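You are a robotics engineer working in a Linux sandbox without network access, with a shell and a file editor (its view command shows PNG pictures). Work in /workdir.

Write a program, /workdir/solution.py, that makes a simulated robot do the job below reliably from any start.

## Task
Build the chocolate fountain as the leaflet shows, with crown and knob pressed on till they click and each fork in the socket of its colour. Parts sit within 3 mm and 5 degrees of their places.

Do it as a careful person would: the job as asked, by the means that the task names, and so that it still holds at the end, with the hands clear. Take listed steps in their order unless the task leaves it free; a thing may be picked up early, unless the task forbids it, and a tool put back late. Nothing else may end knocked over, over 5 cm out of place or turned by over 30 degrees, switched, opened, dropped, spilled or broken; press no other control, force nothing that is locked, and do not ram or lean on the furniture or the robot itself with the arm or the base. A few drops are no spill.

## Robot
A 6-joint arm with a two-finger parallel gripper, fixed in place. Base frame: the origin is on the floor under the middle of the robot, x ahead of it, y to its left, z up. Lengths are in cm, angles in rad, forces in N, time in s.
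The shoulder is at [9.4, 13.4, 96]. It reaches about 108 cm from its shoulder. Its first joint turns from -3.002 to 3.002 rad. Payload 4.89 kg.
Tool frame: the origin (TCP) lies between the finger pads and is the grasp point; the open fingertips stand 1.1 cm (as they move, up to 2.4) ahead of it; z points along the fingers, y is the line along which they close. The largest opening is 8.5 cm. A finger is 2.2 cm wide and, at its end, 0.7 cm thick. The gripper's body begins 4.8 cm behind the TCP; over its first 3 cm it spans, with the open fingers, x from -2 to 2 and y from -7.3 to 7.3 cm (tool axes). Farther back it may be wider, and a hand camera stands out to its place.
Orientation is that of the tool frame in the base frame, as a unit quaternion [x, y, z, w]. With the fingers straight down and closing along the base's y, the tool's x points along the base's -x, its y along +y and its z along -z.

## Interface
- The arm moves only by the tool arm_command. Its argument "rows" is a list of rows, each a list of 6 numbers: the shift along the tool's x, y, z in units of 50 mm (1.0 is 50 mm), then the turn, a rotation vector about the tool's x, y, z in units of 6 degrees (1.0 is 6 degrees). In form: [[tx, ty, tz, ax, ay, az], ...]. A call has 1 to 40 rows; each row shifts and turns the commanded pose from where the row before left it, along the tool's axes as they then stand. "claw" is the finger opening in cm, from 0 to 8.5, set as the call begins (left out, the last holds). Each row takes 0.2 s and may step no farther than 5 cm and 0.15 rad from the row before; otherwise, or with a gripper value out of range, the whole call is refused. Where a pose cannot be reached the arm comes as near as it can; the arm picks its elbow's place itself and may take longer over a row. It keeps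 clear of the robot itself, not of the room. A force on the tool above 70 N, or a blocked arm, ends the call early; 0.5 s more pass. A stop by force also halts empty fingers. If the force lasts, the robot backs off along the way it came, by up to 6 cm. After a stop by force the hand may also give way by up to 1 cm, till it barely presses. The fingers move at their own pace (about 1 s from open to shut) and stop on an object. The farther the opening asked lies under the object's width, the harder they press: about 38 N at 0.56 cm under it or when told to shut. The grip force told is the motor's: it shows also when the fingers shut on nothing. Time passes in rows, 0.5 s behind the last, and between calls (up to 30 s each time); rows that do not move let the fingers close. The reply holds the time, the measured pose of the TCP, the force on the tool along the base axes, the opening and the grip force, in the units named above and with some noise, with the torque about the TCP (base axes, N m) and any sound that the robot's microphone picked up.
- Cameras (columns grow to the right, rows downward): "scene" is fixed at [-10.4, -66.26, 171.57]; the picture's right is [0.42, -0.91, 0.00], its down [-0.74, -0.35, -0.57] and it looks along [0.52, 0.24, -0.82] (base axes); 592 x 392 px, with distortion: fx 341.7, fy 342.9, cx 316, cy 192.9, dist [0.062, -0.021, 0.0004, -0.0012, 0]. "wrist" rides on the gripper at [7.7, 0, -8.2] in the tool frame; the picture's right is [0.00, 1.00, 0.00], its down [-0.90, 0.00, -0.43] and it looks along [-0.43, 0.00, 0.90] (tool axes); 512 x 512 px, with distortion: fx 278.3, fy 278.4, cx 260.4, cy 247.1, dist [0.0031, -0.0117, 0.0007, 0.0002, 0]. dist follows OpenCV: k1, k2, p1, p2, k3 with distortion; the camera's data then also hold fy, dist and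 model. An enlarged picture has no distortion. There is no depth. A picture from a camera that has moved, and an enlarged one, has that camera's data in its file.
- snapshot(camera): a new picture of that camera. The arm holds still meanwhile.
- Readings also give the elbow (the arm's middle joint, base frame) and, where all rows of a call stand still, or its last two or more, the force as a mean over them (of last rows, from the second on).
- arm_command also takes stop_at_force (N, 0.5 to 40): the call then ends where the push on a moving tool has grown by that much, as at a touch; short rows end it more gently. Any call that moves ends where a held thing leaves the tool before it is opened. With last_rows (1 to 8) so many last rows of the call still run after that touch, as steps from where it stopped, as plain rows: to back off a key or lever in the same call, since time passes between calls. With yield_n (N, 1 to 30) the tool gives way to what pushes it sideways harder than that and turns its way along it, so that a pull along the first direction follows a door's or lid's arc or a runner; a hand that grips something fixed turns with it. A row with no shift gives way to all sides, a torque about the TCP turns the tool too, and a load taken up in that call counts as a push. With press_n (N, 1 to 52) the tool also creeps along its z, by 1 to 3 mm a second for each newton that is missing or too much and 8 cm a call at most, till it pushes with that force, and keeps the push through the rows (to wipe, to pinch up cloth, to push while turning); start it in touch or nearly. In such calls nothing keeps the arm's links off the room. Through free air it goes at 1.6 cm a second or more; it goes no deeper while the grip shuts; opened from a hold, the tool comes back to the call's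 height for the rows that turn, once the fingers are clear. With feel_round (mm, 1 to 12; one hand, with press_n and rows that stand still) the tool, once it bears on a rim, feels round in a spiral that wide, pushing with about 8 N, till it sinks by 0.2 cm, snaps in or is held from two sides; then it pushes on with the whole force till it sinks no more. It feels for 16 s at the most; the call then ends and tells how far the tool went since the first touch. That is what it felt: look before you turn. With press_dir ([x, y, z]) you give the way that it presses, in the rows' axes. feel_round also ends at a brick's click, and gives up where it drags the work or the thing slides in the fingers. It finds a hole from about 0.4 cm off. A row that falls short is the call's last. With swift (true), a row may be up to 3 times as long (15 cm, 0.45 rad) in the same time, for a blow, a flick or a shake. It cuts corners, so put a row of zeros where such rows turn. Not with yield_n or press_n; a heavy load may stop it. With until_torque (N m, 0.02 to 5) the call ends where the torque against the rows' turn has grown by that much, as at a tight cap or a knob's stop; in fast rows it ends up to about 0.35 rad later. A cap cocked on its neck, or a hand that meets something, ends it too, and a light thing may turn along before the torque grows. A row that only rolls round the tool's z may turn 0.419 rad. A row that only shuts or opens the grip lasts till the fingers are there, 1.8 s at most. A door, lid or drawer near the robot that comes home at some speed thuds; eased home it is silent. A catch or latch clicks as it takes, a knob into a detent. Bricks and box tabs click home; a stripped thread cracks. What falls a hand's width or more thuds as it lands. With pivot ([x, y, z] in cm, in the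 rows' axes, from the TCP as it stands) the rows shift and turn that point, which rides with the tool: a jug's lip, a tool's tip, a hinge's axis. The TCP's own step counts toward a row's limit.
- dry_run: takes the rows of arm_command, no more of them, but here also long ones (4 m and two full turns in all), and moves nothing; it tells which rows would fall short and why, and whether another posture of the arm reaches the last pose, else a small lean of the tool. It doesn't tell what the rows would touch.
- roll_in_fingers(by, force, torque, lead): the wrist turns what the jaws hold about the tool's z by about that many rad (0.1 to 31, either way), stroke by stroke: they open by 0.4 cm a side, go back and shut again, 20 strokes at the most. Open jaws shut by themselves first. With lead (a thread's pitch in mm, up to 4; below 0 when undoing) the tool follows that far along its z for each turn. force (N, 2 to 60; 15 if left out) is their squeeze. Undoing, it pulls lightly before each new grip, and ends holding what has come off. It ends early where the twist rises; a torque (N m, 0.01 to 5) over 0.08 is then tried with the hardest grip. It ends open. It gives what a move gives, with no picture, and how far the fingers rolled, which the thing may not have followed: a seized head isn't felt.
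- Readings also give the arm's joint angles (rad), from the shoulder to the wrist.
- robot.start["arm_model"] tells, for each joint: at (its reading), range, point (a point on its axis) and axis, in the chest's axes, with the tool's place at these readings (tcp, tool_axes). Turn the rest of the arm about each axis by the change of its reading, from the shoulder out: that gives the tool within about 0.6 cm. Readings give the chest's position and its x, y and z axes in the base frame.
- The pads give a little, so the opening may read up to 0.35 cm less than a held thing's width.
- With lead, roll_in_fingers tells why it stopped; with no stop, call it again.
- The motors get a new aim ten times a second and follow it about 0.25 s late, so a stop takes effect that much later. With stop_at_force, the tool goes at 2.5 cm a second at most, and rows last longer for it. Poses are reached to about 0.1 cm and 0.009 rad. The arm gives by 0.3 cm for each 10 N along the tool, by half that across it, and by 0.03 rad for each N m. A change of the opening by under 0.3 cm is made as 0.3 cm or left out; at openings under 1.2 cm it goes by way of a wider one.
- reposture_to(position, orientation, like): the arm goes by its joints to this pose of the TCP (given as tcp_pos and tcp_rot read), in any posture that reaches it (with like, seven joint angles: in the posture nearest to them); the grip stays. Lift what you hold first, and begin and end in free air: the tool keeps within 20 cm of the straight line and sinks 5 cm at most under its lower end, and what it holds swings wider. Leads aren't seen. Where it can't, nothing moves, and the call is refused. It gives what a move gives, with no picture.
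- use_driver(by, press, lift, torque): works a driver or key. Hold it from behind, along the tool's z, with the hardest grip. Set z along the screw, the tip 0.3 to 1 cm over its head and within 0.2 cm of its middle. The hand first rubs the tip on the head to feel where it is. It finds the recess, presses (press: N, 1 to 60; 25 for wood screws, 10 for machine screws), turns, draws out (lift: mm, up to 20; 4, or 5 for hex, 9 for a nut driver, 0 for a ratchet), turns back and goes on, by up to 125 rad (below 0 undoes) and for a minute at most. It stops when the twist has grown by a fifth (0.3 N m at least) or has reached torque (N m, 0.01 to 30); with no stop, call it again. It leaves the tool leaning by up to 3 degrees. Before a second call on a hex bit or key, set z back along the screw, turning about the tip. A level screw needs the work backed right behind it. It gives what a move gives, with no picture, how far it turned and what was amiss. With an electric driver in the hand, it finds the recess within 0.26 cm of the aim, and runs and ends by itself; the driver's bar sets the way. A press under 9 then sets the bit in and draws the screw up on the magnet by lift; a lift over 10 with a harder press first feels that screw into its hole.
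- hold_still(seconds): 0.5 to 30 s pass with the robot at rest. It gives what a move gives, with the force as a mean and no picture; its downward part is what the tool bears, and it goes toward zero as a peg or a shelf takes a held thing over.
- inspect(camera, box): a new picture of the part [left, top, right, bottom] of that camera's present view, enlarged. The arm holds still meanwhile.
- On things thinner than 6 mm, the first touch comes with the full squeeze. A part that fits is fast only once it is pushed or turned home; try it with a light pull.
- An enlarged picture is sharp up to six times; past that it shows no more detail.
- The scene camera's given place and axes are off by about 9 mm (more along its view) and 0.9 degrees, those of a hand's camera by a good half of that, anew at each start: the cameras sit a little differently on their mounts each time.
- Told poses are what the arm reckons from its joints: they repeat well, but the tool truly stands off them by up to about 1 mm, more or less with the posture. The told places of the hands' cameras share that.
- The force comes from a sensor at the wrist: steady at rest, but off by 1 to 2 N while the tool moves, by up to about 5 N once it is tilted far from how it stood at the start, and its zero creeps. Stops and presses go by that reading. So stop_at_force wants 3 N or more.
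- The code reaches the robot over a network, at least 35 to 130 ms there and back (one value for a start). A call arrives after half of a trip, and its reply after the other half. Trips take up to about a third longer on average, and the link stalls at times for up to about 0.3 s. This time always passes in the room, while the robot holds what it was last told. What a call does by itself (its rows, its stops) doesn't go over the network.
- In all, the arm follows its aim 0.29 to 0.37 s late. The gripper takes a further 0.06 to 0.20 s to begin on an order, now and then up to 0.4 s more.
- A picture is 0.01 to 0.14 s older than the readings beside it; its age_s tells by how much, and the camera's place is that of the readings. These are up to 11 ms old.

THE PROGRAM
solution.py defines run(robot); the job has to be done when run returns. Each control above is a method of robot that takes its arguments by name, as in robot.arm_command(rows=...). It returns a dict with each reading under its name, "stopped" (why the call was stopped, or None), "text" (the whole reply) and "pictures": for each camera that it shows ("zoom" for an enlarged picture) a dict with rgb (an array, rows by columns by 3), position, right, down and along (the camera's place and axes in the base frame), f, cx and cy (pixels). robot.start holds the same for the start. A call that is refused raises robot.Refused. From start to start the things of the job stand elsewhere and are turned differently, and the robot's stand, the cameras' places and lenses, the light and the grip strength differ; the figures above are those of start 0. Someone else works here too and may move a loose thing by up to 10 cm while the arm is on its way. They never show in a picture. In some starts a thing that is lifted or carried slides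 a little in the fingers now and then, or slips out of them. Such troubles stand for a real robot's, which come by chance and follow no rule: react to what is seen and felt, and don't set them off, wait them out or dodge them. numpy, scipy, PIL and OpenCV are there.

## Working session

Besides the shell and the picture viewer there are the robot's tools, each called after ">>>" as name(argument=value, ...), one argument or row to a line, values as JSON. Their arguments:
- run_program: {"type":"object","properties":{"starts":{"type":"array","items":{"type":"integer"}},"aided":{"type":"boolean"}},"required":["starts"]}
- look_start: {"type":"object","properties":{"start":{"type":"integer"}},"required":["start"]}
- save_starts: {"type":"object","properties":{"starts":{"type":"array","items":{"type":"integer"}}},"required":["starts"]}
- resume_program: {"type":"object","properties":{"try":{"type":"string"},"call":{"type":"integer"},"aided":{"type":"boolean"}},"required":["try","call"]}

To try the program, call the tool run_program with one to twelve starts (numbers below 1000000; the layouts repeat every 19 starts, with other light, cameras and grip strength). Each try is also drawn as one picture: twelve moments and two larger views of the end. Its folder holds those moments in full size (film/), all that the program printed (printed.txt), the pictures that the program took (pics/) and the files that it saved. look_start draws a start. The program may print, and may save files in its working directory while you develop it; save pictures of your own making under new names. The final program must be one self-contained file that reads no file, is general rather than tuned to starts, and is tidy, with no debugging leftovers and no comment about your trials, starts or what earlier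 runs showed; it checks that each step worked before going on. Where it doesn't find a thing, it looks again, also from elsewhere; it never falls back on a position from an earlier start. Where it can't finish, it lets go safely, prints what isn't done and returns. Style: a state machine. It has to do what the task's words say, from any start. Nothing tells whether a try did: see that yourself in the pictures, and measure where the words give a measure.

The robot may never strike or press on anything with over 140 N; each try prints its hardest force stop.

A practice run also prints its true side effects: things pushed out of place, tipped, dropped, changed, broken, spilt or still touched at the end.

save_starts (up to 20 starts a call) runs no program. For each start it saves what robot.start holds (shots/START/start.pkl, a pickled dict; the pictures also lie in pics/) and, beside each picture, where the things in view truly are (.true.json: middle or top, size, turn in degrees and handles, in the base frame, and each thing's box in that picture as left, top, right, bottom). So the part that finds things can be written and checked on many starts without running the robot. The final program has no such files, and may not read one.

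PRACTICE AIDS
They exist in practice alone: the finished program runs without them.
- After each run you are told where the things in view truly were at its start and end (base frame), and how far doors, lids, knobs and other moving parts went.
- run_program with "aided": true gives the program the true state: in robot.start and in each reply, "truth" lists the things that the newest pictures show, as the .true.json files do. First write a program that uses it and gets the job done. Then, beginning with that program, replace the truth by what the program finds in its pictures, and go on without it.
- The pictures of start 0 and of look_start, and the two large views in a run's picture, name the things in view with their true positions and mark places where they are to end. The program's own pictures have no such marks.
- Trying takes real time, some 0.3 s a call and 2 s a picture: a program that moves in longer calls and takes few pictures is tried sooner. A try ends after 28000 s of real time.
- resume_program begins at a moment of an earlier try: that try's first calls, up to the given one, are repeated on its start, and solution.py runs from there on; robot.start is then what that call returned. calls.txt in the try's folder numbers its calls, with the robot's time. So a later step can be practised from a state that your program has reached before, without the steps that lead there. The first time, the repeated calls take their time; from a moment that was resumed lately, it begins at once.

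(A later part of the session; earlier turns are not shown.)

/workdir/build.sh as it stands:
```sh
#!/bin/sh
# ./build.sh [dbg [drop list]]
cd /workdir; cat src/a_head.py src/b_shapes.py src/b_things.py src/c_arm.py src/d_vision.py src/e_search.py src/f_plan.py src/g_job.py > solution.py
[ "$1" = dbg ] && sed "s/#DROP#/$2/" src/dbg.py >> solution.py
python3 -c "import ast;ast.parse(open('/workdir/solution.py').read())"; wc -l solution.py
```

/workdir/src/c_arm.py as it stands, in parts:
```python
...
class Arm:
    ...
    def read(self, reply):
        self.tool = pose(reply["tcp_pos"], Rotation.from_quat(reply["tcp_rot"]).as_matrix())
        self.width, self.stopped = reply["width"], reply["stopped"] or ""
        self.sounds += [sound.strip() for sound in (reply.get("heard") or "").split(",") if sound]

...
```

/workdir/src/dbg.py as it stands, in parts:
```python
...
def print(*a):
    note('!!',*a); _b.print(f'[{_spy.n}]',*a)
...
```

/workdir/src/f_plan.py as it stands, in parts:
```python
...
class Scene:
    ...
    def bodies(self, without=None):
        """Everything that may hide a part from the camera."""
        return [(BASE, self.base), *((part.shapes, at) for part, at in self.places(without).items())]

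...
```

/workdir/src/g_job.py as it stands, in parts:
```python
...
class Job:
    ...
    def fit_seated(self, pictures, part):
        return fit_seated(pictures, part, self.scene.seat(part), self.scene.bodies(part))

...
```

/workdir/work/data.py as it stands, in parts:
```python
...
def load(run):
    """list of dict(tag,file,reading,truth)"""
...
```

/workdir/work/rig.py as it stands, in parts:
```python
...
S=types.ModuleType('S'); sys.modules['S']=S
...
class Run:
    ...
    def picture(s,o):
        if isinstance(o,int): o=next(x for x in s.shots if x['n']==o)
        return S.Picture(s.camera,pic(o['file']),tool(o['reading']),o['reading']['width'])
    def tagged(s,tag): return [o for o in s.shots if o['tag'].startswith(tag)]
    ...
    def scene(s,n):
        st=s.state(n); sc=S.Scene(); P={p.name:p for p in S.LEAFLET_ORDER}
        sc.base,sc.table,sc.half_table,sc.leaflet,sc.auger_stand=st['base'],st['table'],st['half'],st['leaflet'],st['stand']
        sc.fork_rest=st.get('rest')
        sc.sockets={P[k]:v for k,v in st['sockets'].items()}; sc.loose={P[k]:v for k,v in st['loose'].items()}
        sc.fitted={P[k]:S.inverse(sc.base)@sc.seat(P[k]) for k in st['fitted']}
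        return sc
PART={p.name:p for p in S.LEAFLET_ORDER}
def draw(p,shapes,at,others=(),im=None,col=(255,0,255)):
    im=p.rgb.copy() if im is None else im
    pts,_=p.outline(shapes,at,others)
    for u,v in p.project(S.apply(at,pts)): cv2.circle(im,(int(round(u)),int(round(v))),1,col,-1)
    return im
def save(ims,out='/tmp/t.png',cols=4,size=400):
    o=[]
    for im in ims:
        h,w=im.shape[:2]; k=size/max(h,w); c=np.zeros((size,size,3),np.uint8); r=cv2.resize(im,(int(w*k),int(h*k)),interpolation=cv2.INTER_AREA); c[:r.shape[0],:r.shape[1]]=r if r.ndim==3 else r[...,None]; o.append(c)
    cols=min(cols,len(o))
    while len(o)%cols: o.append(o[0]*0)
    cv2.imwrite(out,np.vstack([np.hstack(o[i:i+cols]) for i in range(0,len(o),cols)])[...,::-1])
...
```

```bash
cd /workdir && cat work/rig.py && cat src/d_vision.py && sed -n 1,60p src/b_shapes.py
```

```text
"""offline access to runs of the state machine"""
import pickle,glob,os,json,cv2,numpy as np,types,sys,math
from scipy.spatial.transform import Rotation
S=types.ModuleType('S'); sys.modules['S']=S
exec(compile(''.join(open(f'/workdir/src/{n}.py').read() for n in 'a_head b_shapes b_things c_arm d_vision e_search f_plan g_job'.split()),'S','exec'),S.__dict__)
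def pic(f):
    d=json.load(open(f[:-4]+'.json')); d['rgb']=cv2.imread(f)[...,::-1].copy(); return d
def tool(r): return S.pose(r['tcp_pos'],Rotation.from_quat(r['tcp_rot']).as_matrix())
class Run:
    def __init__(s,run):
        run=s.dir=run if '/' in run else 'runs/'+run
        s.L=pickle.load(open(f'{run}/log.pkl','rb')); s.states=pickle.load(open(f'{run}/states.pkl','rb'))
        fs=sorted((f for f in glob.glob(f'{run}/pics/*.png') if not os.path.basename(f).startswith('000')),key=lambda f:int(os.path.basename(f).split('_')[0]))
        s.shots=[];last=None;truth={}
        for l in s.L:
            if 'tcp_pos' in l: last=l
            truth={**truth,**{t['name']:t for t in l.get('truth',[])}}
            if l['call'] in('snapshot','inspect'): s.shots.append(dict(tag=l['tag'],n=l['n'],reading=last,truth=truth,args=l['args']))
        assert len(s.shots)==len(fs),(len(s.shots),len(fs))
        for o,f in zip(s.shots,fs): o['file']=f
        d=pic(f'{run}/pics/000_wrist.png')
        s.camera=S.Camera(types.SimpleNamespace(start={'pictures':{'wrist':d}}),types.SimpleNamespace(tool=s.states[0]['aim'],width=8.5))
        s.camera.mount=s.states[-1]['mount']
    def told(s): s.camera.mount=s.states[0]['mount']
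    def picture(s,o):
        if isinstance(o,int): o=next(x for x in s.shots if x['n']==o)
        return S.Picture(s.camera,pic(o['file']),tool(o['reading']),o['reading']['width'])
    def tagged(s,tag): return [o for o in s.shots if o['tag'].startswith(tag)]
    def state(s,n): return [x for x in s.states if x['n']<=n][-1]
    def scene(s,n):
        st=s.state(n); sc=S.Scene(); P={p.name:p for p in S.LEAFLET_ORDER}
        sc.base,sc.table,sc.half_table,sc.leaflet,sc.auger_stand=st['base'],st['table'],st['half'],st['leaflet'],st['stand']
        sc.fork_rest=st.get('rest')
        sc.sockets={P[k]:v for k,v in st['sockets'].items()}; sc.loose={P[k]:v for k,v in st['loose'].items()}
        sc.fitted={P[k]:S.inverse(sc.base)@sc.seat(P[k]) for k in st['fitted']}
        return sc
PART={p.name:p for p in S.LEAFLET_ORDER}
def draw(p,shapes,at,others=(),im=None,col=(255,0,255)):
    im=p.rgb.copy() if im is None else im
    pts,_=p.outline(shapes,at,others)
    for u,v in p.project(S.apply(at,pts)): cv2.circle(im,(int(round(u)),int(round(v))),1,col,-1)
    return im
def save(ims,out='/tmp/t.png',cols=4,size=400):
    o=[]
    for im in ims:
        h,w=im.shape[:2]; k=size/max(h,w); c=np.zeros((size,size,3),np.uint8); r=cv2.resize(im,(int(w*k),int(h*k)),interpolation=cv2.INTER_AREA); c[:r.shape[0],:r.shape[1]]=r if r.ndim==3 else r[...,None]; o.append(c)
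    cols=min(cols,len(o))
    while len(o)%cols: o.append(o[0]*0)
    cv2.imwrite(out,np.vstack([np.hstack(o[i:i+cols]) for i in range(0,len(o),cols)])[...,::-1])
def untone(t):
    g=t[...,2]-(t[...,0]+t[...,1])/3
    return np.clip(np.exp(np.dstack([g+t[...,0],g,g+t[...,1]]))-8,0,255).astype(np.uint8)


# ---------------------------------------------------------------- pictures

def nudges(steps):
    """Poses for rows of three shifts and a rotation vector."""
    steps = np.atleast_2d(steps)
    matrices = np.tile(np.eye(4), (len(steps), 1, 1))
    matrices[:, :3, :3], matrices[:, :3, 3] = turn(steps[:, 3:]), steps[:, :3]
    return matrices


def sample(image, pixels):
    pixels = pixels.astype(np.float32)
    return cv2.remap(image, pixels[..., 0], pixels[..., 1], cv2.INTER_LINEAR)


def doubled(vectors):
    """Vectors at twice their angle, so that opposite ones become alike."""
    x, y = vectors[..., 0], vectors[..., 1]
    return np.stack([x * x - y * y, 2 * x * y], -1)


def edge_field(shades, faint=0.12):
    """The doubled direction of the gradient: of length 1 on a clear edge and near 0 elsewhere."""
    dx, dy = (cv2.Sobel(shades, cv2.CV_32F, *order) / 8 for order in ((1, 0), (0, 1)))
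    xx, yy, xy = (cv2.transform(product, np.ones((1, 3))) for product in (dx * dx, dy * dy, dx * dy))
    return np.dstack([xx - yy, 2 * xy]) / (xx + yy + faint ** 2)[..., None]


def likeness(tone, colour):
    """From 0 to 1: how well a tone agrees with a colour in any light."""
    shade, bright, spread = np.float32(colour)
    offset, way = (tone - shade) / spread, (bright - shade) / spread
    offset -= np.clip(offset @ way / (way @ way), 0, 1)[..., None] * way
    return np.exp(-0.5 * np.einsum("...k,...k", offset, offset))


# The light flanks of the open finger pads, in the tool frame.
PAD_FLANKS = [Facet([(1.1, side * y, z) for y, z in ((4.45, -2.58), (4.97, -2.58), (4.97, 0.92), (4.45, 0.92))])
              for side in (-1, 1)]


def hand_blocks(opening):
    """What the hand's camera sees of the hand, in the tool frame."""
    tip, half = tip_reach(opening), opening / 2
    pad = [(1.15, half + out, tip - back) for out in (0.1, 0.8) for back in (0, 3.9)] + [(0.8, half + 1.5, tip - 0.9)]
    links = [(1.4, half + 0.3, tip - 3.2), (1.4, half + 2.6, tip - 2.9), (2.0, half / 3 + 5.6, -5.6),
             (2.0, half / 3 + 4.5, -8.5), (2.0, 1.2, -7.0)]
    palm = [(2.2, 0, -4.9), (2.2, 3.5, -4.9), (3.8, 0, -7.5), (3.8, 3.8, -7.5)]
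    return [Block(np.vstack([np.array(corners) * [x, side, 1] for x in (-1, 1)]))
            for corners in (pad, links, palm) for side in (-1, 1)]


class Camera:
    """The hand's camera. Its mount starts as the robot tells it and is corrected by calibration. Its colour
    cast is read off the grey hand."""

    HAND_GREY = (0.05, -0.09)

    def __init__(self, robot, arm):
        self.robot, self.arm = robot, arm
        self.lens = robot.start["pictures"]["wrist"]
        axes = np.column_stack([self.lens[axis] for axis in ("right", "down", "along")])
        self.mount, self.cast = inverse(arm.tool) @ pose(self.lens["position"], axes), np.zeros(3, np.float32)
        first = Picture(self, self.lens, arm.tool, arm.width)
        hand = np.argwhere(first.free[::4, ::4] == 0)[None, :, ::-1] * 4
        self.cast[:2] = np.median(first.tones(hand)[0, :, :2], 0) - self.HAND_GREY

    def wide(self):
        data = self.robot.snapshot(camera="wrist")["pictures"]["wrist"]
        return Picture(self, data, self.arm.tool, self.arm.width)

    def close(self, points, margin):
        """An enlarged picture of the points and that much round them."""
        seen = apply(inverse(self.arm.tool @ self.mount), points)
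        scale = self.lens["f"] / np.maximum(seen[:, 2:], 3)
        pixels = seen[:, :2] * scale + [self.lens["cx"], self.lens["cy"]]
        last = min(self.lens["rgb"].shape[:2]) - 1
        low, high = np.clip([(pixels - margin * scale).min(0), (pixels + margin * scale).max(0)], 0, last)
        size = max(last / 5, (high - low).max())
        low = np.clip((low + high - size) / 2, 0, last - size)
        data = self.robot.inspect(camera="wrist", box=[int(end) for end in (*low, *(low + size))])["pictures"]["zoom"]
        return Picture(self, data, self.arm.tool, self.arm.width)


class Picture:
    def __init__(self, camera, data, tool, opening):
        self.camera, self.tool, self.hand = camera, tool, hand_blocks(opening)
        self.lens = np.array([[data["f"], 0, data["cx"]], [0, data.get("fy", data["f"]), data["cy"]], [0, 0, 1]])
        self.rgb = cv2.undistort(np.ascontiguousarray(data["rgb"]), self.lens, np.array(data.get("dist", [0.0] * 5)))
        self.shades = cv2.GaussianBlur(np.sqrt(self.rgb.astype(np.float32) + 4), (0, 0), 0.9)
        self.edges = edge_field(self.shades)

    @property
    def frame(self):
        return self.tool @ self.camera.mount

    @property
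    def eye(self):
        return self.frame[:3, 3]

    def project(self, points, frame=None):
        matrix = (self.lens @ inverse(self.frame if frame is None else frame)[:3]).astype(points.dtype)
        seen = apply(matrix, points)
        return seen[..., :2] / np.maximum(seen[..., 2:], 0.5)

    def scale(self, points):
        """Pixels to the cm at these points."""
        return self.lens[0, 0] / np.maximum((points - self.eye) @ self.frame[:3, 2], 3)

    def tones(self, pixels):
        """Red and blue against green, and the brightness, all as logarithms."""
        red, green, blue = np.moveaxis(np.log(sample(self.rgb, pixels) + np.float32(8)), -1, 0)
        return np.stack([red - green, blue - green, (red + green + blue) / 3], -1) - self.camera.cast

    def without(self, mask, corners):
        pixels = self.project(corners).round().astype(np.int32)
        return cv2.fillConvexPoly(mask.copy(), cv2.convexHull(pixels), 0)

    @cached_property
    def free(self):
        """1 where neither the hand nor the picture's border is in the way."""
        mask = np.pad(np.ones(np.subtract(self.rgb.shape[:2], 2), np.uint8), 1)
        for block in self.hand:
            mask = self.without(mask, apply(self.tool, block.corners))
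        return cv2.erode(mask, np.ones((9, 9)))

    def shows(self, point):
        return bool(sample(self.free, self.project(point)[None, None])[0, 0])

    def outline(self, shapes, at, others):
        """The edge points that should show, in the shapes' frame, and the edges' normals in the picture."""
        points, directions = outline(shapes, at, self.eye, [(self.hand, self.tool), *others])
        pixels = self.project(apply(at, points))
        along = self.project(apply(at, points + 0.01 * directions)) - pixels
        shown = ((pixels > 4) & (pixels < np.array(self.rgb.shape[1::-1]) - 5)).all(1)
        return points[shown], unit(along[shown, ::-1] * [1, -1])

    def nearest_edges(self, pixels, normals, reach):
        """How far along each normal the best edge lies, and how clear it is (0 to 1)."""
        offsets = np.arange(-math.ceil(reach) - 1.5, math.ceil(reach) + 1.6, 0.5)
        probes = pixels[:, None] + offsets[:, None] * normals[:, None]
        shades = sample(self.shades, probes)
        slope = np.linalg.norm(shades[:, 2:] - shades[:, :-2], axis=2)
        clear = (sample(self.edges, probes[:, 2:-2]) * doubled(normals)[:, None]).sum(2)
        left, middle, right = slope[:, :-2], slope[:, 1:-1], slope[:, 2:]
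        peaks = (middle > left) & (middle >= right) & (np.abs(offsets[2:-2]) <= reach)
        merit = peaks * np.maximum(clear, 0) * middle ** 0.3 * np.exp(-(offsets[2:-2] / reach) ** 2)
        best = np.arange(len(pixels)), merit.argmax(1)
        fine = 0.25 * (left - right)[best] / np.minimum((left - 2 * middle + right)[best], -1e-6)
        return offsets[2:-2][best[1]] + np.clip(fine, -0.25, 0.25), np.maximum(clear * peaks, 0)[best]


def colour_share(pictures, points, colour):
    """How well the pictures show that colour at the points."""
    shares = []
    for picture in pictures:
        pixels = picture.project(points)[None]
        shares += likeness(picture.tones(pixels), colour)[sample(picture.free, pixels) > 0].tolist()
    return np.mean(shares) if shares else 0.0


@dataclass
class Match:
    at: np.ndarray
    support: float  # the share of its outline that lies on edges of the pictures
    points: int     # how much outline there was to see


def best_of(matches):
    return max(matches, key=lambda match: match.support)


def refine(pictures, shapes, guess, frame, slack, others=()):
    """Draws the shapes' outline onto the pictures' edges. slack is how far the guess may be off: three
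    shifts and three turns in the axes of frame."""
    loose, change = np.flatnonzero(slack), np.zeros(6)
    prior = np.array(slack, float)[loose] ** -2
    for reach in (0.25, 0.15, 0.1, 0.07, None):
        at, *trials = frame @ nudges([change, *(change + 1e-4 * np.eye(6)[loose])]) @ inverse(frame) @ guess
        rows = []
        for picture in pictures:
            points, normals = picture.outline(shapes, at, others)
            if len(points) < 8:
                continue
            pixels, scale = picture.project(apply(at, points)), picture.scale(apply(at, points)).mean()
            offsets, clear = picture.nearest_edges(pixels, normals, max(1.5, (reach or 0.06) * scale))
            slopes = [((picture.project(apply(trial, points)) - pixels) * normals).sum(1) / 1e-4 for trial in trials]
            rows.append(np.column_stack([clear, np.column_stack([offsets, *slopes]) / max(0.5, 0.03 * scale)]))
        if not rows:
            return Match(guess, 0.0, 0)
        table = np.vstack(rows)
        clear, offsets, slopes = table[:, 0], table[:, 1], table[:, 2:]
        if reach is None:
            return Match(at, float((clear > 0.5).sum() / max(len(clear), 40)), len(clear))
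        step = np.zeros(len(loose))
        for softness in (16, 6, 2, 1):
            weights = 0.1 * clear ** 2 / (1 + (offsets - slopes @ step) ** 2 / softness)
            step = np.linalg.solve(slopes.T * weights @ slopes + np.diag(prior),
                                   slopes.T * weights @ offsets - prior * change[loose])
        change[loose] += step


def locate(pictures, shapes, guess, frame, ranges, slack, others=(), tries=4):
    """Tries the shapes at a grid of poses round the guess and refines the best few. ranges maps an axis
    (0 to 2 shifts, 3 to 5 turns, in the axes of frame) to the values to try."""
    grid = np.meshgrid(*ranges.values(), indexing="ij")
    steps = np.zeros((grid[0].size, 6))
    steps[:, list(ranges)] = np.stack(grid, -1).reshape(len(steps), -1)
    trials = frame @ nudges(steps) @ inverse(frame) @ guess
    scores = np.zeros(len(trials))
    for picture in pictures:
        points, normals = picture.outline(shapes, guess, others)
        if len(points) < 8:
            continue
        points, normals = (values[::1 + len(points) // 300] for values in (points, normals))
        blur = max(0.6, 0.06 * picture.scale(apply(guess, points)).mean())
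        edges = cv2.GaussianBlur(picture.edges, (0, 0), blur)
        for first in range(0, len(trials), 300):
            some = trials[first:first + 300]
            pixels = picture.project(points @ some[:, :3, :3].transpose(0, 2, 1) + some[:, None, :3, 3])
            scores[first:first + 300] += (sample(edges, pixels) * doubled(normals)).sum((1, 2))
    peaks = np.flatnonzero(scores == maximum_filter(scores.reshape(grid[0].shape), 3).ravel())
    matches = [refine(pictures, shapes, trials[k], frame, slack, others)
               for k in peaks[np.argsort(-scores[peaks])[:tries]]]
    most = max(match.points for match in matches)
    return max(matches, key=lambda match: match.support * math.sqrt(match.points / max(most, 1)))

# ---------------------------------------------------------------- shapes

class Turned:
    """A turned body. Its section lists (radius, height), outwards along the foot and back over the top."""

    CELL = 0.04

    def __init__(self, *section, spot=(0.0, 0.0), rings=True):
        self.section, self.spot, self.rings = np.array(section, float), np.array([*spot, 0.0]), rings
        self.normals = unit((np.roll(self.section, -1, 0) - self.section)[:, ::-1] * [1, -1])
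        self.radius, self.height = self.section.max(0)
        self.middle, self.size = self.spot + UP * self.height / 2, math.hypot(self.radius, self.height / 2)
        self.solid = np.zeros((int(self.height / self.CELL) + 4, int(self.radius / self.CELL) + 4), np.uint8)
        cv2.fillPoly(self.solid, [np.round(self.section / self.CELL).astype(np.int32) + [0, 1]], 1)
        self.solid = cv2.erode(self.solid, np.ones((5, 5)))

    def contains(self, points):
        points = points - self.spot
        row = np.clip(points[..., 2] / self.CELL + 1.5, 0, self.solid.shape[0] - 1)
        column = np.minimum(np.hypot(points[..., 0], points[..., 1]) / self.CELL + 0.5, self.solid.shape[1] - 1)
        return self.solid[row.astype(int), column.astype(int)] > 0

    def edges(self, eye):
        """Points and directions of its creases and of its contour as seen from the eye."""
        eye, pieces = eye - self.spot, []
        for k, (radius, z) in enumerate(self.section):
            if radius == 0:
                continue
            out = circle(1, 0, int(min(72, 20 + 12 * radius)))
            ring = out * radius + UP * z
            normals = self.normals[[k - 1, k]]
            before, after = (((out * n[0] + UP * n[1]) * (eye - ring)).sum(1) > 0 for n in normals)
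            shown = (before | after) if normals[0] @ normals[1] < 0.75 else (before != after)
            pieces.append((ring[shown & self.rings], np.cross(UP, out)[shown & self.rings]))
            next_radius, next_z = self.section[(k + 1) % len(self.section)]
            across, upward = normals[1]
            if across > 0 and next_z - z > 0.3:
                cosine = (radius - upward * (eye[2] - z) / across) / max(math.hypot(eye[0], eye[1]), 1e-6)
                for sign in (-1, 1) if abs(cosine) < 1 else ():
                    side = level(bearing(eye) + sign * math.acos(cosine))
                    pieces.append(line(side * radius + UP * z, side * next_radius + UP * next_z))
        points, directions = map(np.vstack, zip(*pieces))
        return points + self.spot, directions


class Screw:
    """A screw's flight round the z axis. Its upper face crosses the x axis at the height phase."""

    def __init__(self, radius, bottom, top, pitch, thickness, phase):
        self.radius, self.bottom, self.top = radius, bottom, top
        self.pitch, self.thickness, self.phase = pitch, thickness, phase
        self.middle, self.size = UP * top / 2, math.hypot(radius, top / 2)

    def contains(self, points):
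        x, y, z = np.moveaxis(points, -1, 0)
        depth = (self.phase + np.arctan2(y, x) / math.tau * self.pitch - z) % self.pitch
        return (np.hypot(x, y) < self.radius - 0.04) & (depth < self.thickness) & (z > self.bottom) & (z < self.top)

    def edges(self, eye):
```

```bash
cd /workdir && cat > /tmp/v.py <<'E'
import sys; sys.path.insert(0,'work')
from rig import *
ims=[]
P=PART['large tier']
for run in ('046_start193','046_start187','046_start186'):
    R=Run(run); o=R.tagged('verify large')[0]; p=R.picture(o); sc=R.scene(o['n'])
    seat=sc.seat(P); m=S.fit_seated([p],P,seat,sc.bodies(P))
    ims+= [p.rgb, draw(p,P.shapes,m.at,sc.bodies(P),draw(p,P.shapes,seat,sc.bodies(P),col=(0,255,0)))]
save(ims,cols=2,size=560)
E
python3 /tmp/v.py
```

```text
(no output)
```

View /tmp/t.png

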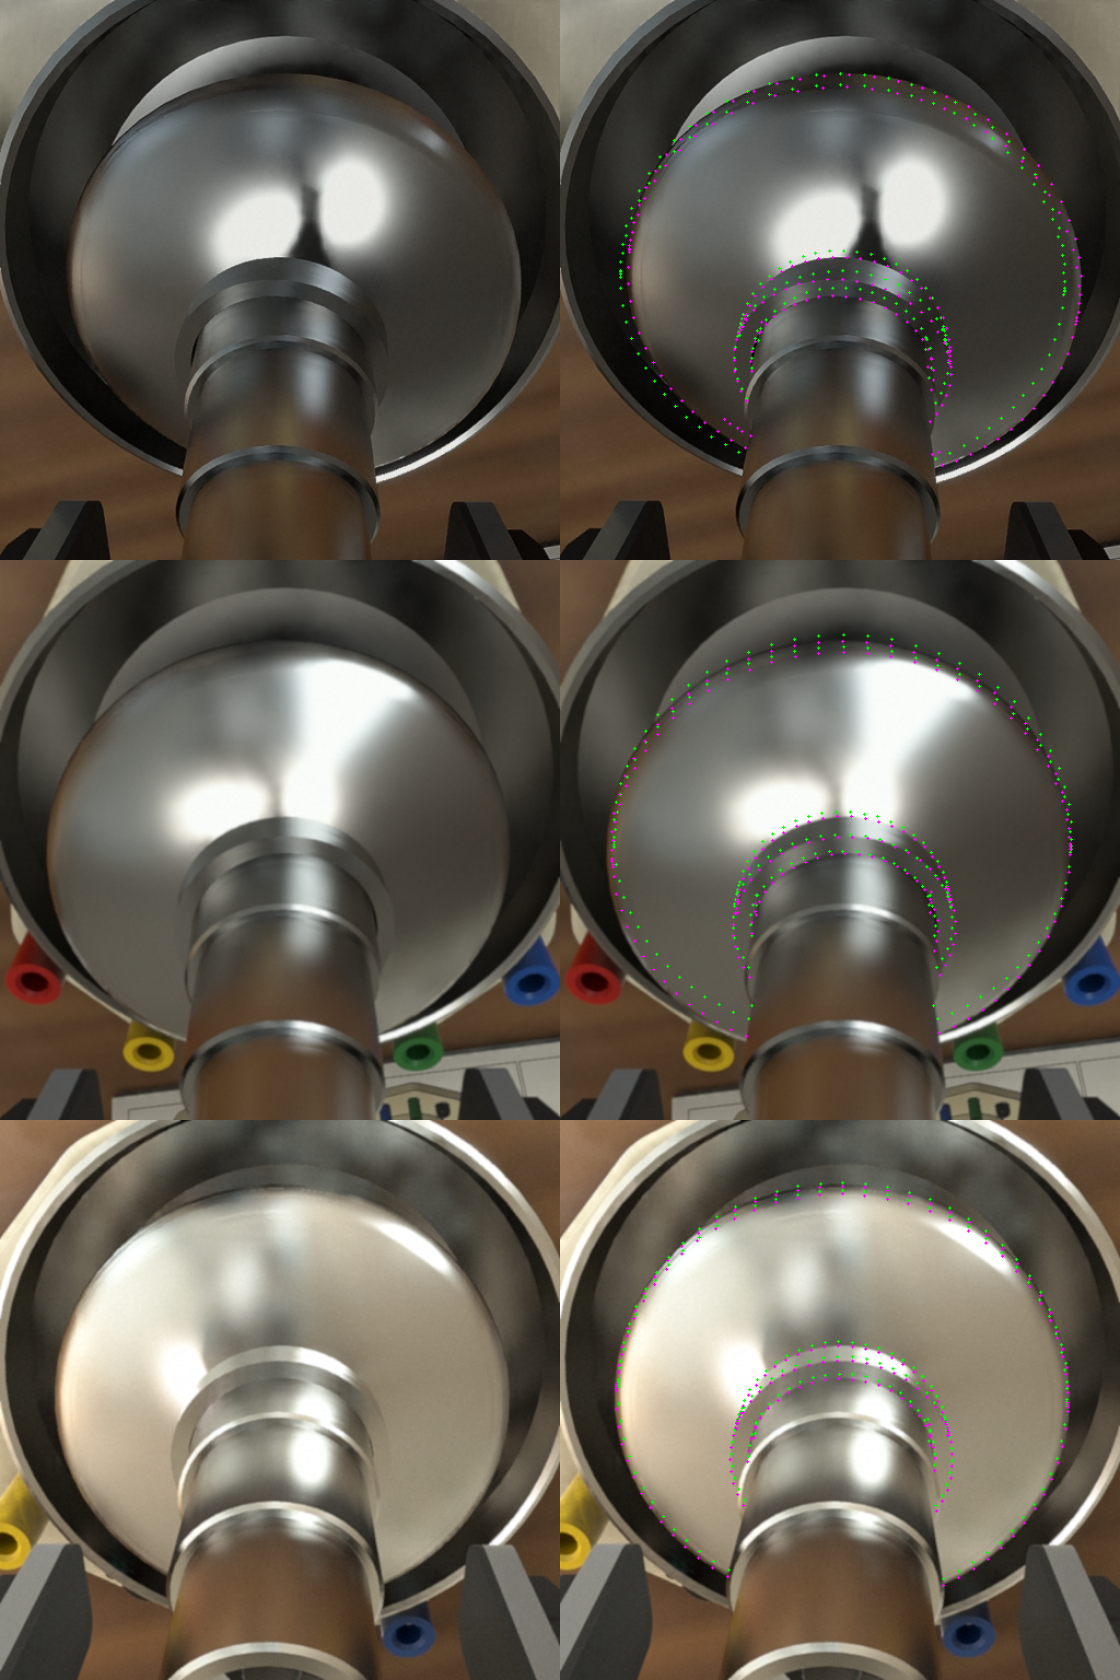

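```bash
cd /workdir && sed -n '160,168p;176,180p;386,400p' runs/046_start193/calls.txt | cut -c1-150; python3 -c "
import json;d=json.load(open('shots/0/pics/000_wrist.true.json')) if 0 else None
import glob;f=glob.glob('shots/0/**/*.true.json',recursive=True)[0];print(open(f).read()[:900])"
cat > solution.py <<'E'
def run(robot):
    r = robot.snapshot(camera="wrist")
    r2 = robot.snapshot(camera="scene")
    for t in r["truth"] + r2["truth"]:
        if "tier" in t["name"]:
            print(t)
E
```

```text
160 288.1 s arm_command
161 289.7 s arm_command
162 291.0 s arm_command
163 292.6 s hold_still
164 292.6 s inspect
165 294.9 s hold_still
166 296.4 s arm_command
167 298.0 s arm_command
168 299.1 s arm_command
176 308.3 s arm_command
177 308.4 s snapshot
178 338.5 s dry_run
179 344.8 s arm_command
180 346.3 s arm_command
386 692.6 s inspect
387 692.7 s dry_run
388 696.4 s arm_command
389 696.5 s inspect
390 699.2 s arm_command
391 699.3 s dry_run
392 703.4 s arm_command
{"time_s": 0.0, "things": [{"name": "fountain base", "centre": [48.3, -46.9, 77.5], "size": [22.0, 20.6, 7.0], "yaw": 46.0, "tilt": 0, "foot_top_z": [74.0, 81.0]}, {"name": "fountain basin", "centre": [71.4, -37.4, 75.7], "size": [15.8, 15.8, 3.4], "yaw": -136.0, "tilt": 0, "foot_top_z": [74.0, 77.4], "box": [-15, 234, 72, 325]}, {"name": "auger", "centre": [32.6, -62.2, 81.0], "size": [2.2, 2.2, 12.8], "yaw": -110.0, "tilt": 0, "foot_top_z": [74.6, 87.4]}, {"name": "fountain column", "centre": [25.1, -51.2, 81.1], "size": [4.6, 4.6, 14.2], "yaw": -26.0, "tilt": 0, "foot_top_z": [74.0, 88.2]}, {"name": "large tier", "centre": [25.1, -76.8, 75.2], "size": [11.6, 11.6, 2.5], "yaw": 97.0, "tilt": 0, "foot_top_z": [74.0, 76.5]}, {"name": "medium tier", "centre": [80.1, -24.2, 75.2], "size": [9.5, 9.5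, 2.5], "yaw": 143.0, "tilt": 0, "foot_top_z": [74.0, 76.5], "box": [90, 292, 143, 331]}, {"n
```

>>> resume_program(
  try="046_start193",
  call=164,
  aided=true,
)

```text
start 193: the program ran to its end; ended at 293 s after 2 calls; force stops 0; side effects: none; picture: runs/047_start193/film.png
truly, at the start (base frame, cm): fountain base middle [41.3, -55.8, 77.5], turned -135.0 degrees; fountain basin middle [69.1, -46.5, 75.7], turned -113.0 degrees; auger middle [27.8, -66.3, 81.0], turned -99.0 degrees; fountain column middle [23.1, -76.0, 81.1], turned -39.0 degrees; large tier middle [50.0, -84.5, 75.2], turned 167.0 degrees; medium tier middle [83.0, -33.5, 75.2], turned -90.0 degrees; small tier middle [97.9, -24.2, 75.2], turned 2.0 degrees; green dipping fork middle [58.3, -26.5, 76.0], turned -156.0 degrees; red dipping fork middle [54.6, -28.1, 76.0], turned -156.0 degrees; blue dipping fork middle [51.0, -29.8, 76.0], turned -156.0 degrees; yellow dipping fork middle [47.2, -31.5, 76.0], turned -156.0 degrees; fountain crown middle [67.9, -10.5, 75.1], turned 4.0 degrees; speed knob middle [80.4, -7.8, 74.9], turned 146.0 degrees; auger stand middle [27.8, -66.3, 75.2], turned -99.0 degrees; fork rest middle [52.8, -29.2, 74.9], turned -156.0 degrees
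truly, at the end (base frame, cm): fountain base middle [41.3, -55.8, 77.5], turned -135.0 degrees; fountain basin middle [43.3, -57.7, 80.2], turned -138.0 degrees; fountain column middle [43.3, -57.7, 85.9], turned -15.0 degrees; large tier middle [43.3, -57.7, 84.1], turned 174.0 degrees; medium tier middle [83.0, -33.5, 75.2], turned -90.0 degrees; green dipping fork middle [58.3, -26.5, 76.0], turned -156.0 degrees; red dipping fork middle [54.6, -28.1, 76.0], turned -156.0 degrees; blue dipping fork middle [51.0, -29.8, 76.0], turned -156.0 degrees; yellow dipping fork middle [47.2, -31.5, 76.0], turned -156.0 degrees; speed knob middle [35.8, -50.3, 76.9], turned 72.0 degrees; auger stand middle [27.8, -66.3, 75.2], turned -99.0 degrees; fork rest middle [52.8, -29.2, 74.9], turned -156.0 degrees; leaflet middle [79.5, -69.7, 87.3], turned -138.0 degrees
{'name': 'large tier', 'centre': [43.3, -57.7, 84.1], 'size': [11.6, 11.6, 2.5], 'yaw': 174.0, 'tilt': 5, 'foot_top_z': [82.1, 86.0]}
{'name': 'medium tier', 'centre': [83.0, -33.5, 75.2], 'size': [9.5, 9.5, 2.5], 'yaw': -90.0, 'tilt': 0, 'foot_top_z': [74.0, 76.5]}
{'name': 'small tier', 'centre': [97.9, -24.2, 75.2], 'size': [7.3, 7.3, 2.5], 'yaw': 2.0, 'tilt': 0, 'foot_top_z': [74.0, 76.5]}
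{'name': 'large tier', 'centre': [43.3, -57.7, 84.1], 'size': [11.6, 11.6, 2.5], 'yaw': 174.0, 'tilt': 5, 'foot_top_z': [82.1, 86.0]}
{'name': 'medium tier', 'centre': [83.0, -33.5, 75.2], 'size': [9.5, 9.5, 2.5], 'yaw': -90.0, 'tilt': 0, 'foot_top_z': [74.0, 76.5]}
```

>>> resume_program(
  try="046_start193",
  call=389,
  aided=true,
)

```text
start 193: the program ran to its end; ended at 696 s after 2 calls; force stops 0; side effects: none; picture: runs/048_start193/film.png
truly, at the start (base frame, cm): fountain base middle [41.3, -55.8, 77.5], turned -135.0 degrees; fountain basin middle [69.1, -46.5, 75.7], turned -113.0 degrees; auger middle [27.8, -66.3, 81.0], turned -99.0 degrees; fountain column middle [23.1, -76.0, 81.1], turned -39.0 degrees; large tier middle [50.0, -84.5, 75.2], turned 167.0 degrees; medium tier middle [83.0, -33.5, 75.2], turned -90.0 degrees; small tier middle [97.9, -24.2, 75.2], turned 2.0 degrees; green dipping fork middle [58.3, -26.5, 76.0], turned -156.0 degrees; red dipping fork middle [54.6, -28.1, 76.0], turned -156.0 degrees; blue dipping fork middle [51.0, -29.8, 76.0], turned -156.0 degrees; yellow dipping fork middle [47.2, -31.5, 76.0], turned -156.0 degrees; fountain crown middle [67.9, -10.5, 75.1], turned 4.0 degrees; speed knob middle [80.4, -7.8, 74.9], turned 146.0 degrees; auger stand middle [27.8, -66.3, 75.2], turned -99.0 degrees; fork rest middle [52.8, -29.2, 74.9], turned -156.0 degrees
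truly, at the end (base frame, cm): fountain base middle [41.3, -55.8, 77.5], turned -135.0 degrees; fountain basin middle [43.3, -57.7, 80.2], turned -138.0 degrees; auger middle [43.3, -57.7, 85.6], turned -140.0 degrees; fountain column middle [43.2, -57.8, 85.9], turned -16.0 degrees; large tier middle [43.3, -57.8, 83.8], turned 174.0 degrees; medium tier middle [43.2, -57.8, 87.0], turned -118.0 degrees; small tier middle [43.2, -57.8, 90.0], turned -38.0 degrees; green dipping fork middle [32.5, -54.3, 81.7], turned 41.0 degrees; red dipping fork middle [45.0, -46.9, 81.7], turned -28.0 degrees; blue dipping fork middle [32.5, -59.4, 81.7], turned 140.0 degrees; yellow dipping fork middle [39.9, -46.9, 81.7], turned -10.0 degrees; fountain crown middle [43.2, -57.8, 93.3], turned -43.0 degrees; speed knob middle [35.8, -50.3, 76.9], turned 72.0 degrees; fork rest middle [52.9, -29.1, 74.9], turned -156.0 degrees; auger stand middle [27.8, -66.3, 75.2], turned -99.0 degrees
{'name': 'large tier', 'centre': [43.3, -57.8, 83.8], 'size': [11.6, 11.6, 2.5], 'yaw': 174.0, 'tilt': 0, 'foot_top_z': [82.6, 85.1]}
{'name': 'medium tier', 'centre': [43.2, -57.8, 87.0], 'size': [9.5, 9.5, 2.5], 'yaw': -118.0, 'tilt': 0, 'foot_top_z': [85.8, 88.3]}
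{'name': 'small tier', 'centre': [43.2, -57.8, 90.0], 'size': [7.3, 7.3, 2.5], 'yaw': -38.0, 'tilt': 0, 'foot_top_z': [88.8, 91.3]}
{'name': 'large tier', 'centre': [43.3, -57.8, 83.8], 'size': [11.6, 11.6, 2.5], 'yaw': 174.0, 'tilt': 0, 'foot_top_z': [82.6, 85.1]}
{'name': 'medium tier', 'centre': [43.2, -57.8, 87.0], 'size': [9.5, 9.5, 2.5], 'yaw': -118.0, 'tilt': 0, 'foot_top_z': [85.8, 88.3]}
{'name': 'small tier', 'centre': [43.2, -57.8, 90.0], 'size': [7.3, 7.3, 2.5], 'yaw': -38.0, 'tilt': 0, 'foot_top_z': [88.8, 91.3]}
```

```bash
cd /workdir && grep -A30 "INSPECT" runs/046_start193/log.txt | grep -A1 "tier" | cut -c1-120; grep -A30 "INSPECT" runs/046_start187/log.txt | grep -A1 "tier" | cut -c1-120; tail -4 runs/046_start187/calls.txt
```

```text
[389 696s]    seated large tier 0.76 372 [43.3, -57.67, 84.07] 2.2 
[389 696s]      off [0.05, 0.05, 0.27]
[389 696s]    seated medium tier 0.68 339 [43.28, -57.76, 87.04] 1.1 
[389 696s]      off [0.03, -0.04, 0.04]
[389 696s]    seated small tier 0.81 329 [43.29, -57.79, 90.1] 0.3 
[389 696s]      off [0.04, -0.08, 0.1]
[344 594s]    seated large tier 0.66 351 [53.63, -56.99, 84.17] 1.9 
[344 594s]      off [0.11, -0.07, 0.37]
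[344 594s]    seated medium tier 0.65 336 [53.57, -56.92, 87.0] 2.8 
[344 594s]      off [0.05, 0.0, -0.0]
[344 594s]    seated small tier 0.68 301 [53.54, -57.0, 90.12] 1.5 
[344 594s]      off [0.02, -0.08, 0.12]
344 593.8 s inspect
345 596.5 s arm_command
346 596.6 s dry_run
347 600.7 s arm_command
```

```bash
cd /workdir && ./build.sh dbg >/dev/null; cat src/f_plan.py
```

```text
# ---------------------------------------------------------------- what is where, and how to take it

class Scene:
    """What is known of the table. Loose parts have poses in the robot's frame, fitted ones in the base's."""

    def __init__(self):
        self.base = self.table = self.half_table = self.leaflet = self.auger_stand = self.fork_rest = None
        self.sockets, self.loose, self.fitted = {}, {}, {}
        self.mistaken = {}  # for a part, the spot that its next search leaves out

    def survey_furniture(self, pictures):
        view = TopView(pictures, *WORKPLACE)
        self.table, self.half_table = find_table(view, self.base)
        self.leaflet = find_leaflet(view, bearing(self.table[:3, 0]))

    def seat(self, part):
        spot = PIN if part is KNOB else self.sockets.get(part, (0, 0))
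        return self.base @ pose((*spot, part.seat))

    def places(self, without=None):
        places = {**self.loose, **{part: self.base @ at for part, at in self.fitted.items()}}
        return {part: at for part, at in places.items() if part is not without}

    def bodies(self, without=None):
        """Everything that may hide a part from the camera."""
        return [(BASE, self.base), *((part.shapes, at) for part, at in self.places(without).items())]

    def room(self, without=None):
        """Besides the things on it, the table has walls behind it and to its left, and a neighbour to its right."""
        drums = base_drums(self.base) + [drum for part, at in self.places(without).items() for drum in part.drums(at)]
        if self.auger_stand is not None:
            drums.append((*self.auger_stand[:2], AUGER_STAND.radius, TABLE + 2.4))
        depth, length = self.half_table
        beyond = [((depth + 101, 0, 0), (100, 300, 200)), ((0, length + 101, 0), (300, 100, 200)),
                  ((0, -length - 105, 0), (depth, 100, 18))]
        slabs = [(self.leaflet, LEAFLET_SIZE / 2), *((self.table @ pose(at), size) for at, size in beyond)]
        if self.fork_rest is not None and without not in FORKS:
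            slabs.append((self.fork_rest, FORK_REST_SIZE / 2))
        return Room(drums, slabs, self.base)

    def top_view(self, pictures, middle, reach):
        corners = [LEAFLET_SIZE / 2 * (x, y, z) for x in (-1, 1) for y in (-1, 1) for z in (-1, 1)]
        return TopView(pictures, middle, reach, apply(self.leaflet, corners))

    def vacant(self, spots, part):
        """Which of the spots are on the table, where no other part is known to be."""
        taken = [(*self.base[:2, 3], 1.5), *((*self.seat(other)[:2, 3], 1.5) for other in self.fitted)]
        taken += [drum[:3] for other, at in self.loose.items() if other is not part for drum in other.drums(at)]
        if self.auger_stand is not None and part is not AUGER:
            taken.append((*self.auger_stand[:2], AUGER_STAND.radius))
        if part in FORKS:
            taken.clear()
        if part in self.mistaken:
            taken.append((*self.mistaken[part][:2], 3.0))
        vacant = (np.abs(apply(inverse(self.table), spots)[..., :2]) < self.half_table + [5, 0]).all(-1)
        for x, y, radius in taken:
            vacant &= np.hypot(spots[..., 0] - x, spots[..., 1] - y) > radius
        return vacant

    def surface(self, spots):
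        """The height over the table at which a fallen part would come to rest."""
        from_hub = np.linalg.norm(spots[..., :2] - self.base[:2, 3], axis=-1)
        return np.select([from_hub < 7.0, beside_plate(self.base, spots) < 0], [HOUSING_TOP, PLATE_TOP], 0.0)

    def find(self, view, part, enough):
        """Searches the view for a loose part. If it is not seen as laid out with enough support, it may have fallen."""
        others, base_view = self.bodies(part), self.top_view(view.pictures, apply(self.base, BASE_MIDDLE), 20)
        allowed = self.vacant(view.spots, part) & (self.surface(view.spots) < HOUSING_TOP)
        match = search(view, part, ways_laid_out(part), allowed, others, fallen=False)
        if match.support < enough:
            fallen = []
            for area, height in ((view, 0.0), (base_view, PLATE_TOP), (base_view, HOUSING_TOP)):
                allowed = self.vacant(area.spots, part) & (self.surface(area.spots) == height)
                fallen += [search(area, part, rests, allowed, others, fallen=True)
                           for rests in ways_fallen(part, height)]
            best = best_of(fallen)
            match = best if best.support > match.support + 0.05 else match
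        pictures = view.nearest_pictures(self.seat(COLUMN)[:3, 3]) if COLUMN in self.fitted else []
        if match.support < min(enough, 0.65) and part in (*TIERS, CROWN) and len(pictures) > 1:
            best = fit_leaning(pictures, part, self.base, others)
            match = best if best.support > max(match.support, 0.58) else match
        self.mistaken.pop(part, None)
        return match

    def free_spot(self, part):
        """A roomy spot on the table near the part, in easy reach."""
        grid = np.meshgrid(*(span(half - 14, 3.0) for half in self.half_table), [0.0])
        spots = apply(self.table, np.stack(grid, -1).reshape(-1, 3))
        gaps = self.room(part).gaps_beside(spots)
        detour = np.linalg.norm(spots - self.loose[part][:3, 3], axis=1)
        stretch = np.maximum(np.abs(np.linalg.norm(spots - SHOULDER, axis=1) - 72) - 8, 0)
        return spots[np.argmax(np.minimum(gaps, 14) - 0.1 * detour - (stretch / 5) ** 2)]

    def put(self, part, at):
        self.loose[part] = at
        if part is AUGER and slant(at) < 0.1:
            self.auger_stand = at[:3, 3]
        if self.fork_rest is None and all(other in self.loose for other in FORKS):
            middle = np.mean([other.middle(self.loose[other]) for other in FORKS], 0)
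            self.fork_rest = upright((*middle[:2], TABLE + FORK_REST_SIZE[2] / 2), bearing(self.loose[FORKS[0]][:3, 2]))


def survey_poses(round_number):
    """An inner and an outer arc of poses high over the table; each round has its own."""
    shift = (0, 0.2, -0.2)[round_number % 3]
    inner = [(angle, 55, -0.17) for angle in (-0.26, -0.79, -1.31)]
    outer = [(angle, 79, 0.17) for angle in (-1.26, -0.79, -0.31)]
    return [pose(SHOULDER + radius * level(angle + shift / 2) + UP * 19, attitude(angle - 2 * shift, tilt))
            for angle, radius, tilt in inner + outer]


def viewpoints(room, target, away, count):
    """Tool poses whose camera sees the target from that far away: from above, then from far apart sides."""
    eye, sight = np.array([7.7, 0, -8.2]), np.array([-math.sin(0.26), 0, math.cos(0.26)])
    for tilts in ((-0.26, 0.0, 0.3), (0.0, 0.3, 0.45, 0.6, 0.8)):
        rotations = [attitude(heading, tilt) for tilt in tilts for heading in HEADINGS[::2]]
        tools = np.array([pose(target - rotation @ (eye + away * sight), rotation) for rotation in rotations])
        costs = room.crowding(tools, OPEN)
        tools, costs = tools[costs < 6], costs[costs < 6]
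        if len(tools) > 5:
            break
    if not len(tools):
        return []
    sights = tools[:, :3, :3] @ sight
    chosen = [np.argmin(sights[:, 2] + 0.01 * costs)]
    for _ in range(count - 1):
        apart = np.linalg.norm(sights[:, None] - sights[chosen], axis=2).min(1)
        chosen.append(np.argmax(apart - 0.03 * costs))
    tools = tools[sorted(set(chosen))]
    return list(tools[np.argsort(solve_arm(tools)[1][:, 5])])


def standing_grasps(part, at, tilt):
    """Tool poses all round a standing part. A tilted pad grips with its lower corner."""
    contact = np.array([0.85 * min(1.0, tilt / 0.35), -part.grip_radius, tip_reach(part.width)])
    rotations = [attitude(heading, tilt) for heading in HEADINGS]
    frame = pose(at[:3, 3], towards(at[:3, 2]))
    return [frame @ pose(UP * part.grip - rotation @ contact, rotation) for rotation in rotations]


def astride(middle, way, corner, tilt, width, leans):
    """Tool poses across a part that lies along that way, with the pads' lower corners at that offset from the
    middle: at each lean to the side, with the camera before or behind the fingers."""
    rotation = attitude(bearing(way), tilt)
    tool = pose(corner - rotation @ [PAD_HALF_WIDTH, 0, tip_reach(width)], rotation)
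    return [spun(pose(middle, turn(way * lean)) @ tool, roll) for lean in leans for roll in (0, math.pi)]


def lying_grasps(part, at, height, tilt, sense=1):
    """Tool poses that grip a lying part, the fingers tilted towards its foot (or, with sense -1, its top)."""
    middle, way = apply(at, UP * height), level(bearing(-sense * at[:3, 2]))
    depth = min(1.0, middle[2] - TABLE - 0.2)
    back, ahead = min(depth * math.tan(tilt), 1.0), min(depth / math.tan(tilt), 2.2 / math.cos(tilt))
    over_foot = height - 0.3 - 2 * PAD_HALF_WIDTH * math.cos(tilt)
    corner = -UP * depth + way * min((back - ahead) / 2, over_foot)
    return astride(middle, way, corner, tilt, part.width_at(height), (0, -0.25, 0.25))


def distrust(grasps, failures):
    """A cost for each grasp that is like one that has failed."""
    costs = np.zeros(len(grasps))
    for k, grasp in enumerate(grasps):
        for failed in failures:
            apart = distance(apply(grasp, UP * 2), apply(failed, UP * 2))
            costs[k] += 60 * math.exp(-apart ** 2 - (np.linalg.norm(turn_between(grasp, failed)) / 0.8) ** 2)
    return costs


def seat_turns(room, part, seat, held):
    """The seat turned all round, with the cost of fitting a part that is held like this, cheapest first.
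    A part that isn't round should face as in the leaflet."""
    seats = [spun(seat, yaw) for yaw in HEADINGS]
    costs = room.crowding([shifted(at, UP * part.let_go) @ inverse(held) for at in seats],
                          opening_for(part.width), part.entry - part.let_go + 3)
    costs += 40 * (np.cos(part.symmetry * HEADINGS) < 0.999)
    return [(costs[k], seats[k]) for k in np.argsort(costs) if np.isfinite(costs[k])]


class Purpose(Enum):
    FIT = auto()
    SET_DOWN = auto()
    DRAG = auto()


@dataclass
class Plan:
    purpose: Purpose
    cost: float
    held: np.ndarray     # the part's pose in the tool frame
    end: np.ndarray      # the pose in which it is to be let go
    lead_in: np.ndarray  # the way back from the grasp till the fingertips are clear of the part
    width: float         # between the fingers


def fitting_plans(room, part, at, seat, failures):
    """The ways to take a part that also let the hand fit it."""
    if lies(at) and part.holds:
        choices = [(lying_grasps(part, at, height, tilt), part.width_at(height),
                    60 * abs(tilt - 0.6) + np.repeat([0, 25, 25], 2) + 30 * (height != part.holds[0]))
                   for height in part.holds for tilt in np.arange(0.05, 1.2, 0.11)]
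        lead_in, picks = part.radius + 1.9, slice(3)
    else:
        choices = [(standing_grasps(part, at, tilt), part.width, 170 * tilt) for tilt in (0, 0.26, 0.44, 0.61, 0.79)]
        lead_in, picks = part.height - part.grip + 0.8, slice(0, 18, 3)
    for grasps, width, awkwardness in choices:
        costs = room.crowding(grasps, opening_for(width), lead_in + 1) + awkwardness + distrust(grasps, failures)
        for k in np.argsort(costs)[picks]:
            if np.isfinite(costs[k]):
                held = inverse(grasps[k]) @ at
                for cost, turned in seat_turns(room, part, seat, held)[:6:2]:
                    yield Plan(Purpose.FIT, costs[k] + cost, held, turned, UP * lead_in, width)


def set_down_plan(room, part, held, rotations, spot, cost, lead_in, width):
    """The plan that sets a part down on the spot in the handiest of these rotations. Each may have its own cost."""
    ends = [part.set_down(spot, rotation) for rotation in rotations]
    costs = cost + room.crowding(ends @ inverse(held), opening_for(width), 6)
    return Plan(Purpose.SET_DOWN, costs.min(), held, ends[costs.argmin()], lead_in, width)


def moving_plans(room, part, at, spot, seat, failures):
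    """The ways to take a part that lies awkwardly and to lay it down on that spot so that it can be fitted."""
    lead_in, rotations = part.radius + 1.9, [down[:3, :3] for down in lying(part, part.sides[0])[::3]]
    fittings = [fitting_plans(room, part, part.set_down(spot, rotation), seat, []) for rotation in rotations]
    onwards = [min((plan.cost for plan in plans), default=500.0) for plans in fittings]
    onwards = onwards + uniform_filter1d(onwards, 3, mode="wrap")  # it may roll a little
    for height in part.holds:
        width = part.width_at(height)
        grasps = [grasp for sense in (1, -1) for tilt in (0.05, 0.3, 0.6, 0.9)
                  for grasp in lying_grasps(part, at, height, tilt, sense)]
        costs = room.crowding(grasps, opening_for(width), lead_in + 1) + distrust(grasps, failures)
        for k in np.argsort(costs)[:6]:
            held = inverse(grasps[k]) @ at
            yield set_down_plan(room, part, held, rotations, spot, costs[k] + onwards, UP * lead_in, width)


def righting_plans(room, part, at, spot, failures):
    """The ways to take a part that is upside down and to tip it past its edge, just over that spot."""
    width, lead_in, spot = 2 * part.radius, part.height + 0.8, spot + UP * 1.5 * (part is not KNOB)
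    if width > OPEN - 0.8:
        return
    corner = np.array([-PAD_HALF_WIDTH, 0, tip_reach(width)])
    rotations = [attitude(heading, -0.9) for heading in HEADINGS]
    grasps = [pose(apply(at, UP * (part.height - 0.3)) - rotation @ corner, rotation) for rotation in rotations]
    costs = room.crowding(grasps, opening_for(width), lead_in + 1) + distrust(grasps, failures)
    for k in np.argsort(costs)[:9:3]:
        held = inverse(grasps[k]) @ at
        for tilt in np.arange(0.56, 1.4, 0.07):
            rotations = [attitude(heading, tilt) @ held[:3, :3] for heading in HEADINGS]
            yield set_down_plan(room, part, held, rotations, spot, costs[k] + 100 * (1.4 - tilt), UP * lead_in, width)


def pinching_plans(room, tier, at, spot, failures):
    """The ways to pinch a tier by its rim and to lean it on its edge, so that it drops the right way up."""
    width, slope = 0.4, math.atan2(1.23, tier.radius - tier.width / 2)
    tips = np.array([tier.radius - 1.5 * math.cos(slope), 0, 0.1 + 1.5 * math.sin(slope)])
    for askew in (0.0, 0.15, 0.3):
        pinch = pose(tips, turn([0, slope + askew - LYING, 0])) @ pose(-UP * tip_reach(width))
        grasps = [spun(spun(at, yaw) @ pinch, roll) for yaw in HEADINGS for roll in (-LYING, LYING)]
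        costs = room.crowding(grasps, opening_for(width), 3) + distrust(grasps, failures) + 100 * askew
        for k in np.argsort(costs)[:12:2]:
            held = inverse(grasps[k]) @ at
            rotations = np.array([attitude(heading) @ turn([lean, 0, 0]) @ held[:3, :3] for heading in HEADINGS
                                  for lean in np.array([1.0, 1.2, 1.4]) * -np.sign(held[1, 2])])
            steepness = 100 * np.abs(rotations[:, 2, 2] - 0.6)
            yield set_down_plan(room, tier, held, rotations, spot, costs[k] + steepness, -3 * grasps[k][:3, 2], width)


def dragging_plans(room, part, at, failures):
    """The ways to bear on a lying part with the fingertips and to draw it lengthwise out of a tight place."""
    along, holds = level(bearing(at[:3, 2])), apply(at, np.outer(part.holds, UP))
    for way in np.outer([-5.0, -2.5, 2.5, 5.0], along):
        gaps = room.gaps(carry_balls(np.array([shifted(at, way * k / 8) for k in range(9)]), part.balls))
        if (gaps < np.minimum(gaps[0], 0) - 0.25).any():
            continue
        tightness = np.maximum(4 - room.gaps_beside(holds + way + UP * 2), 0).min()
        for height, middle in zip(part.holds, holds):
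            width = 0.6 * part.width_at(height)
            touches = [tool for sense in (1, -1) for tilt in (0.05, 0.3, 0.6, 0.9)
                       for tool in astride(middle, sense * along, UP * width * 2 / 3, tilt, width, span(0.6, 0.15))]
            costs = room.crowding(touches, width, 3) + distrust(touches, failures)
            costs += sum(room.crowding([shifted(tool, way * k / 3) for tool in touches], width) for k in (1, 2, 3)) / 3
            costs += 200 * np.abs(np.array(touches)[:, 2, 1]) + 100 * tightness
            costs += 25 * (height - part.holds[0]) ** 2  # borne on near an end, it would tip up
            for k in np.argsort(costs)[:2]:
                yield Plan(Purpose.DRAG, costs[k], inverse(touches[k]) @ at, shifted(at, way), UP * 2.0, width)


def plans_for(scene, part, failures):
    """The ways to handle a loose part, best first."""
    room, at, seat, spot = scene.room(part), scene.loose[part], scene.seat(part), scene.free_spot(part)
    if upside_down(at):
        kinds = [righting_plans(room, part, at, spot, failures)]
    else:
        kinds = [fitting_plans(room, part, at, seat, failures)]
    if lies(at) and part.sides:
        kinds += [moving_plans(room, part, at, spot, seat, failures), dragging_plans(room, part, at, failures)]
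    if slant(at) > 0.2 and part in TIERS:
        kinds.append(pinching_plans(room, part, at, spot, failures))
    for plans in kinds:
        yield from sorted((plan for plan in plans if np.isfinite(plan.cost)), key=lambda plan: plan.cost)[:20]
```

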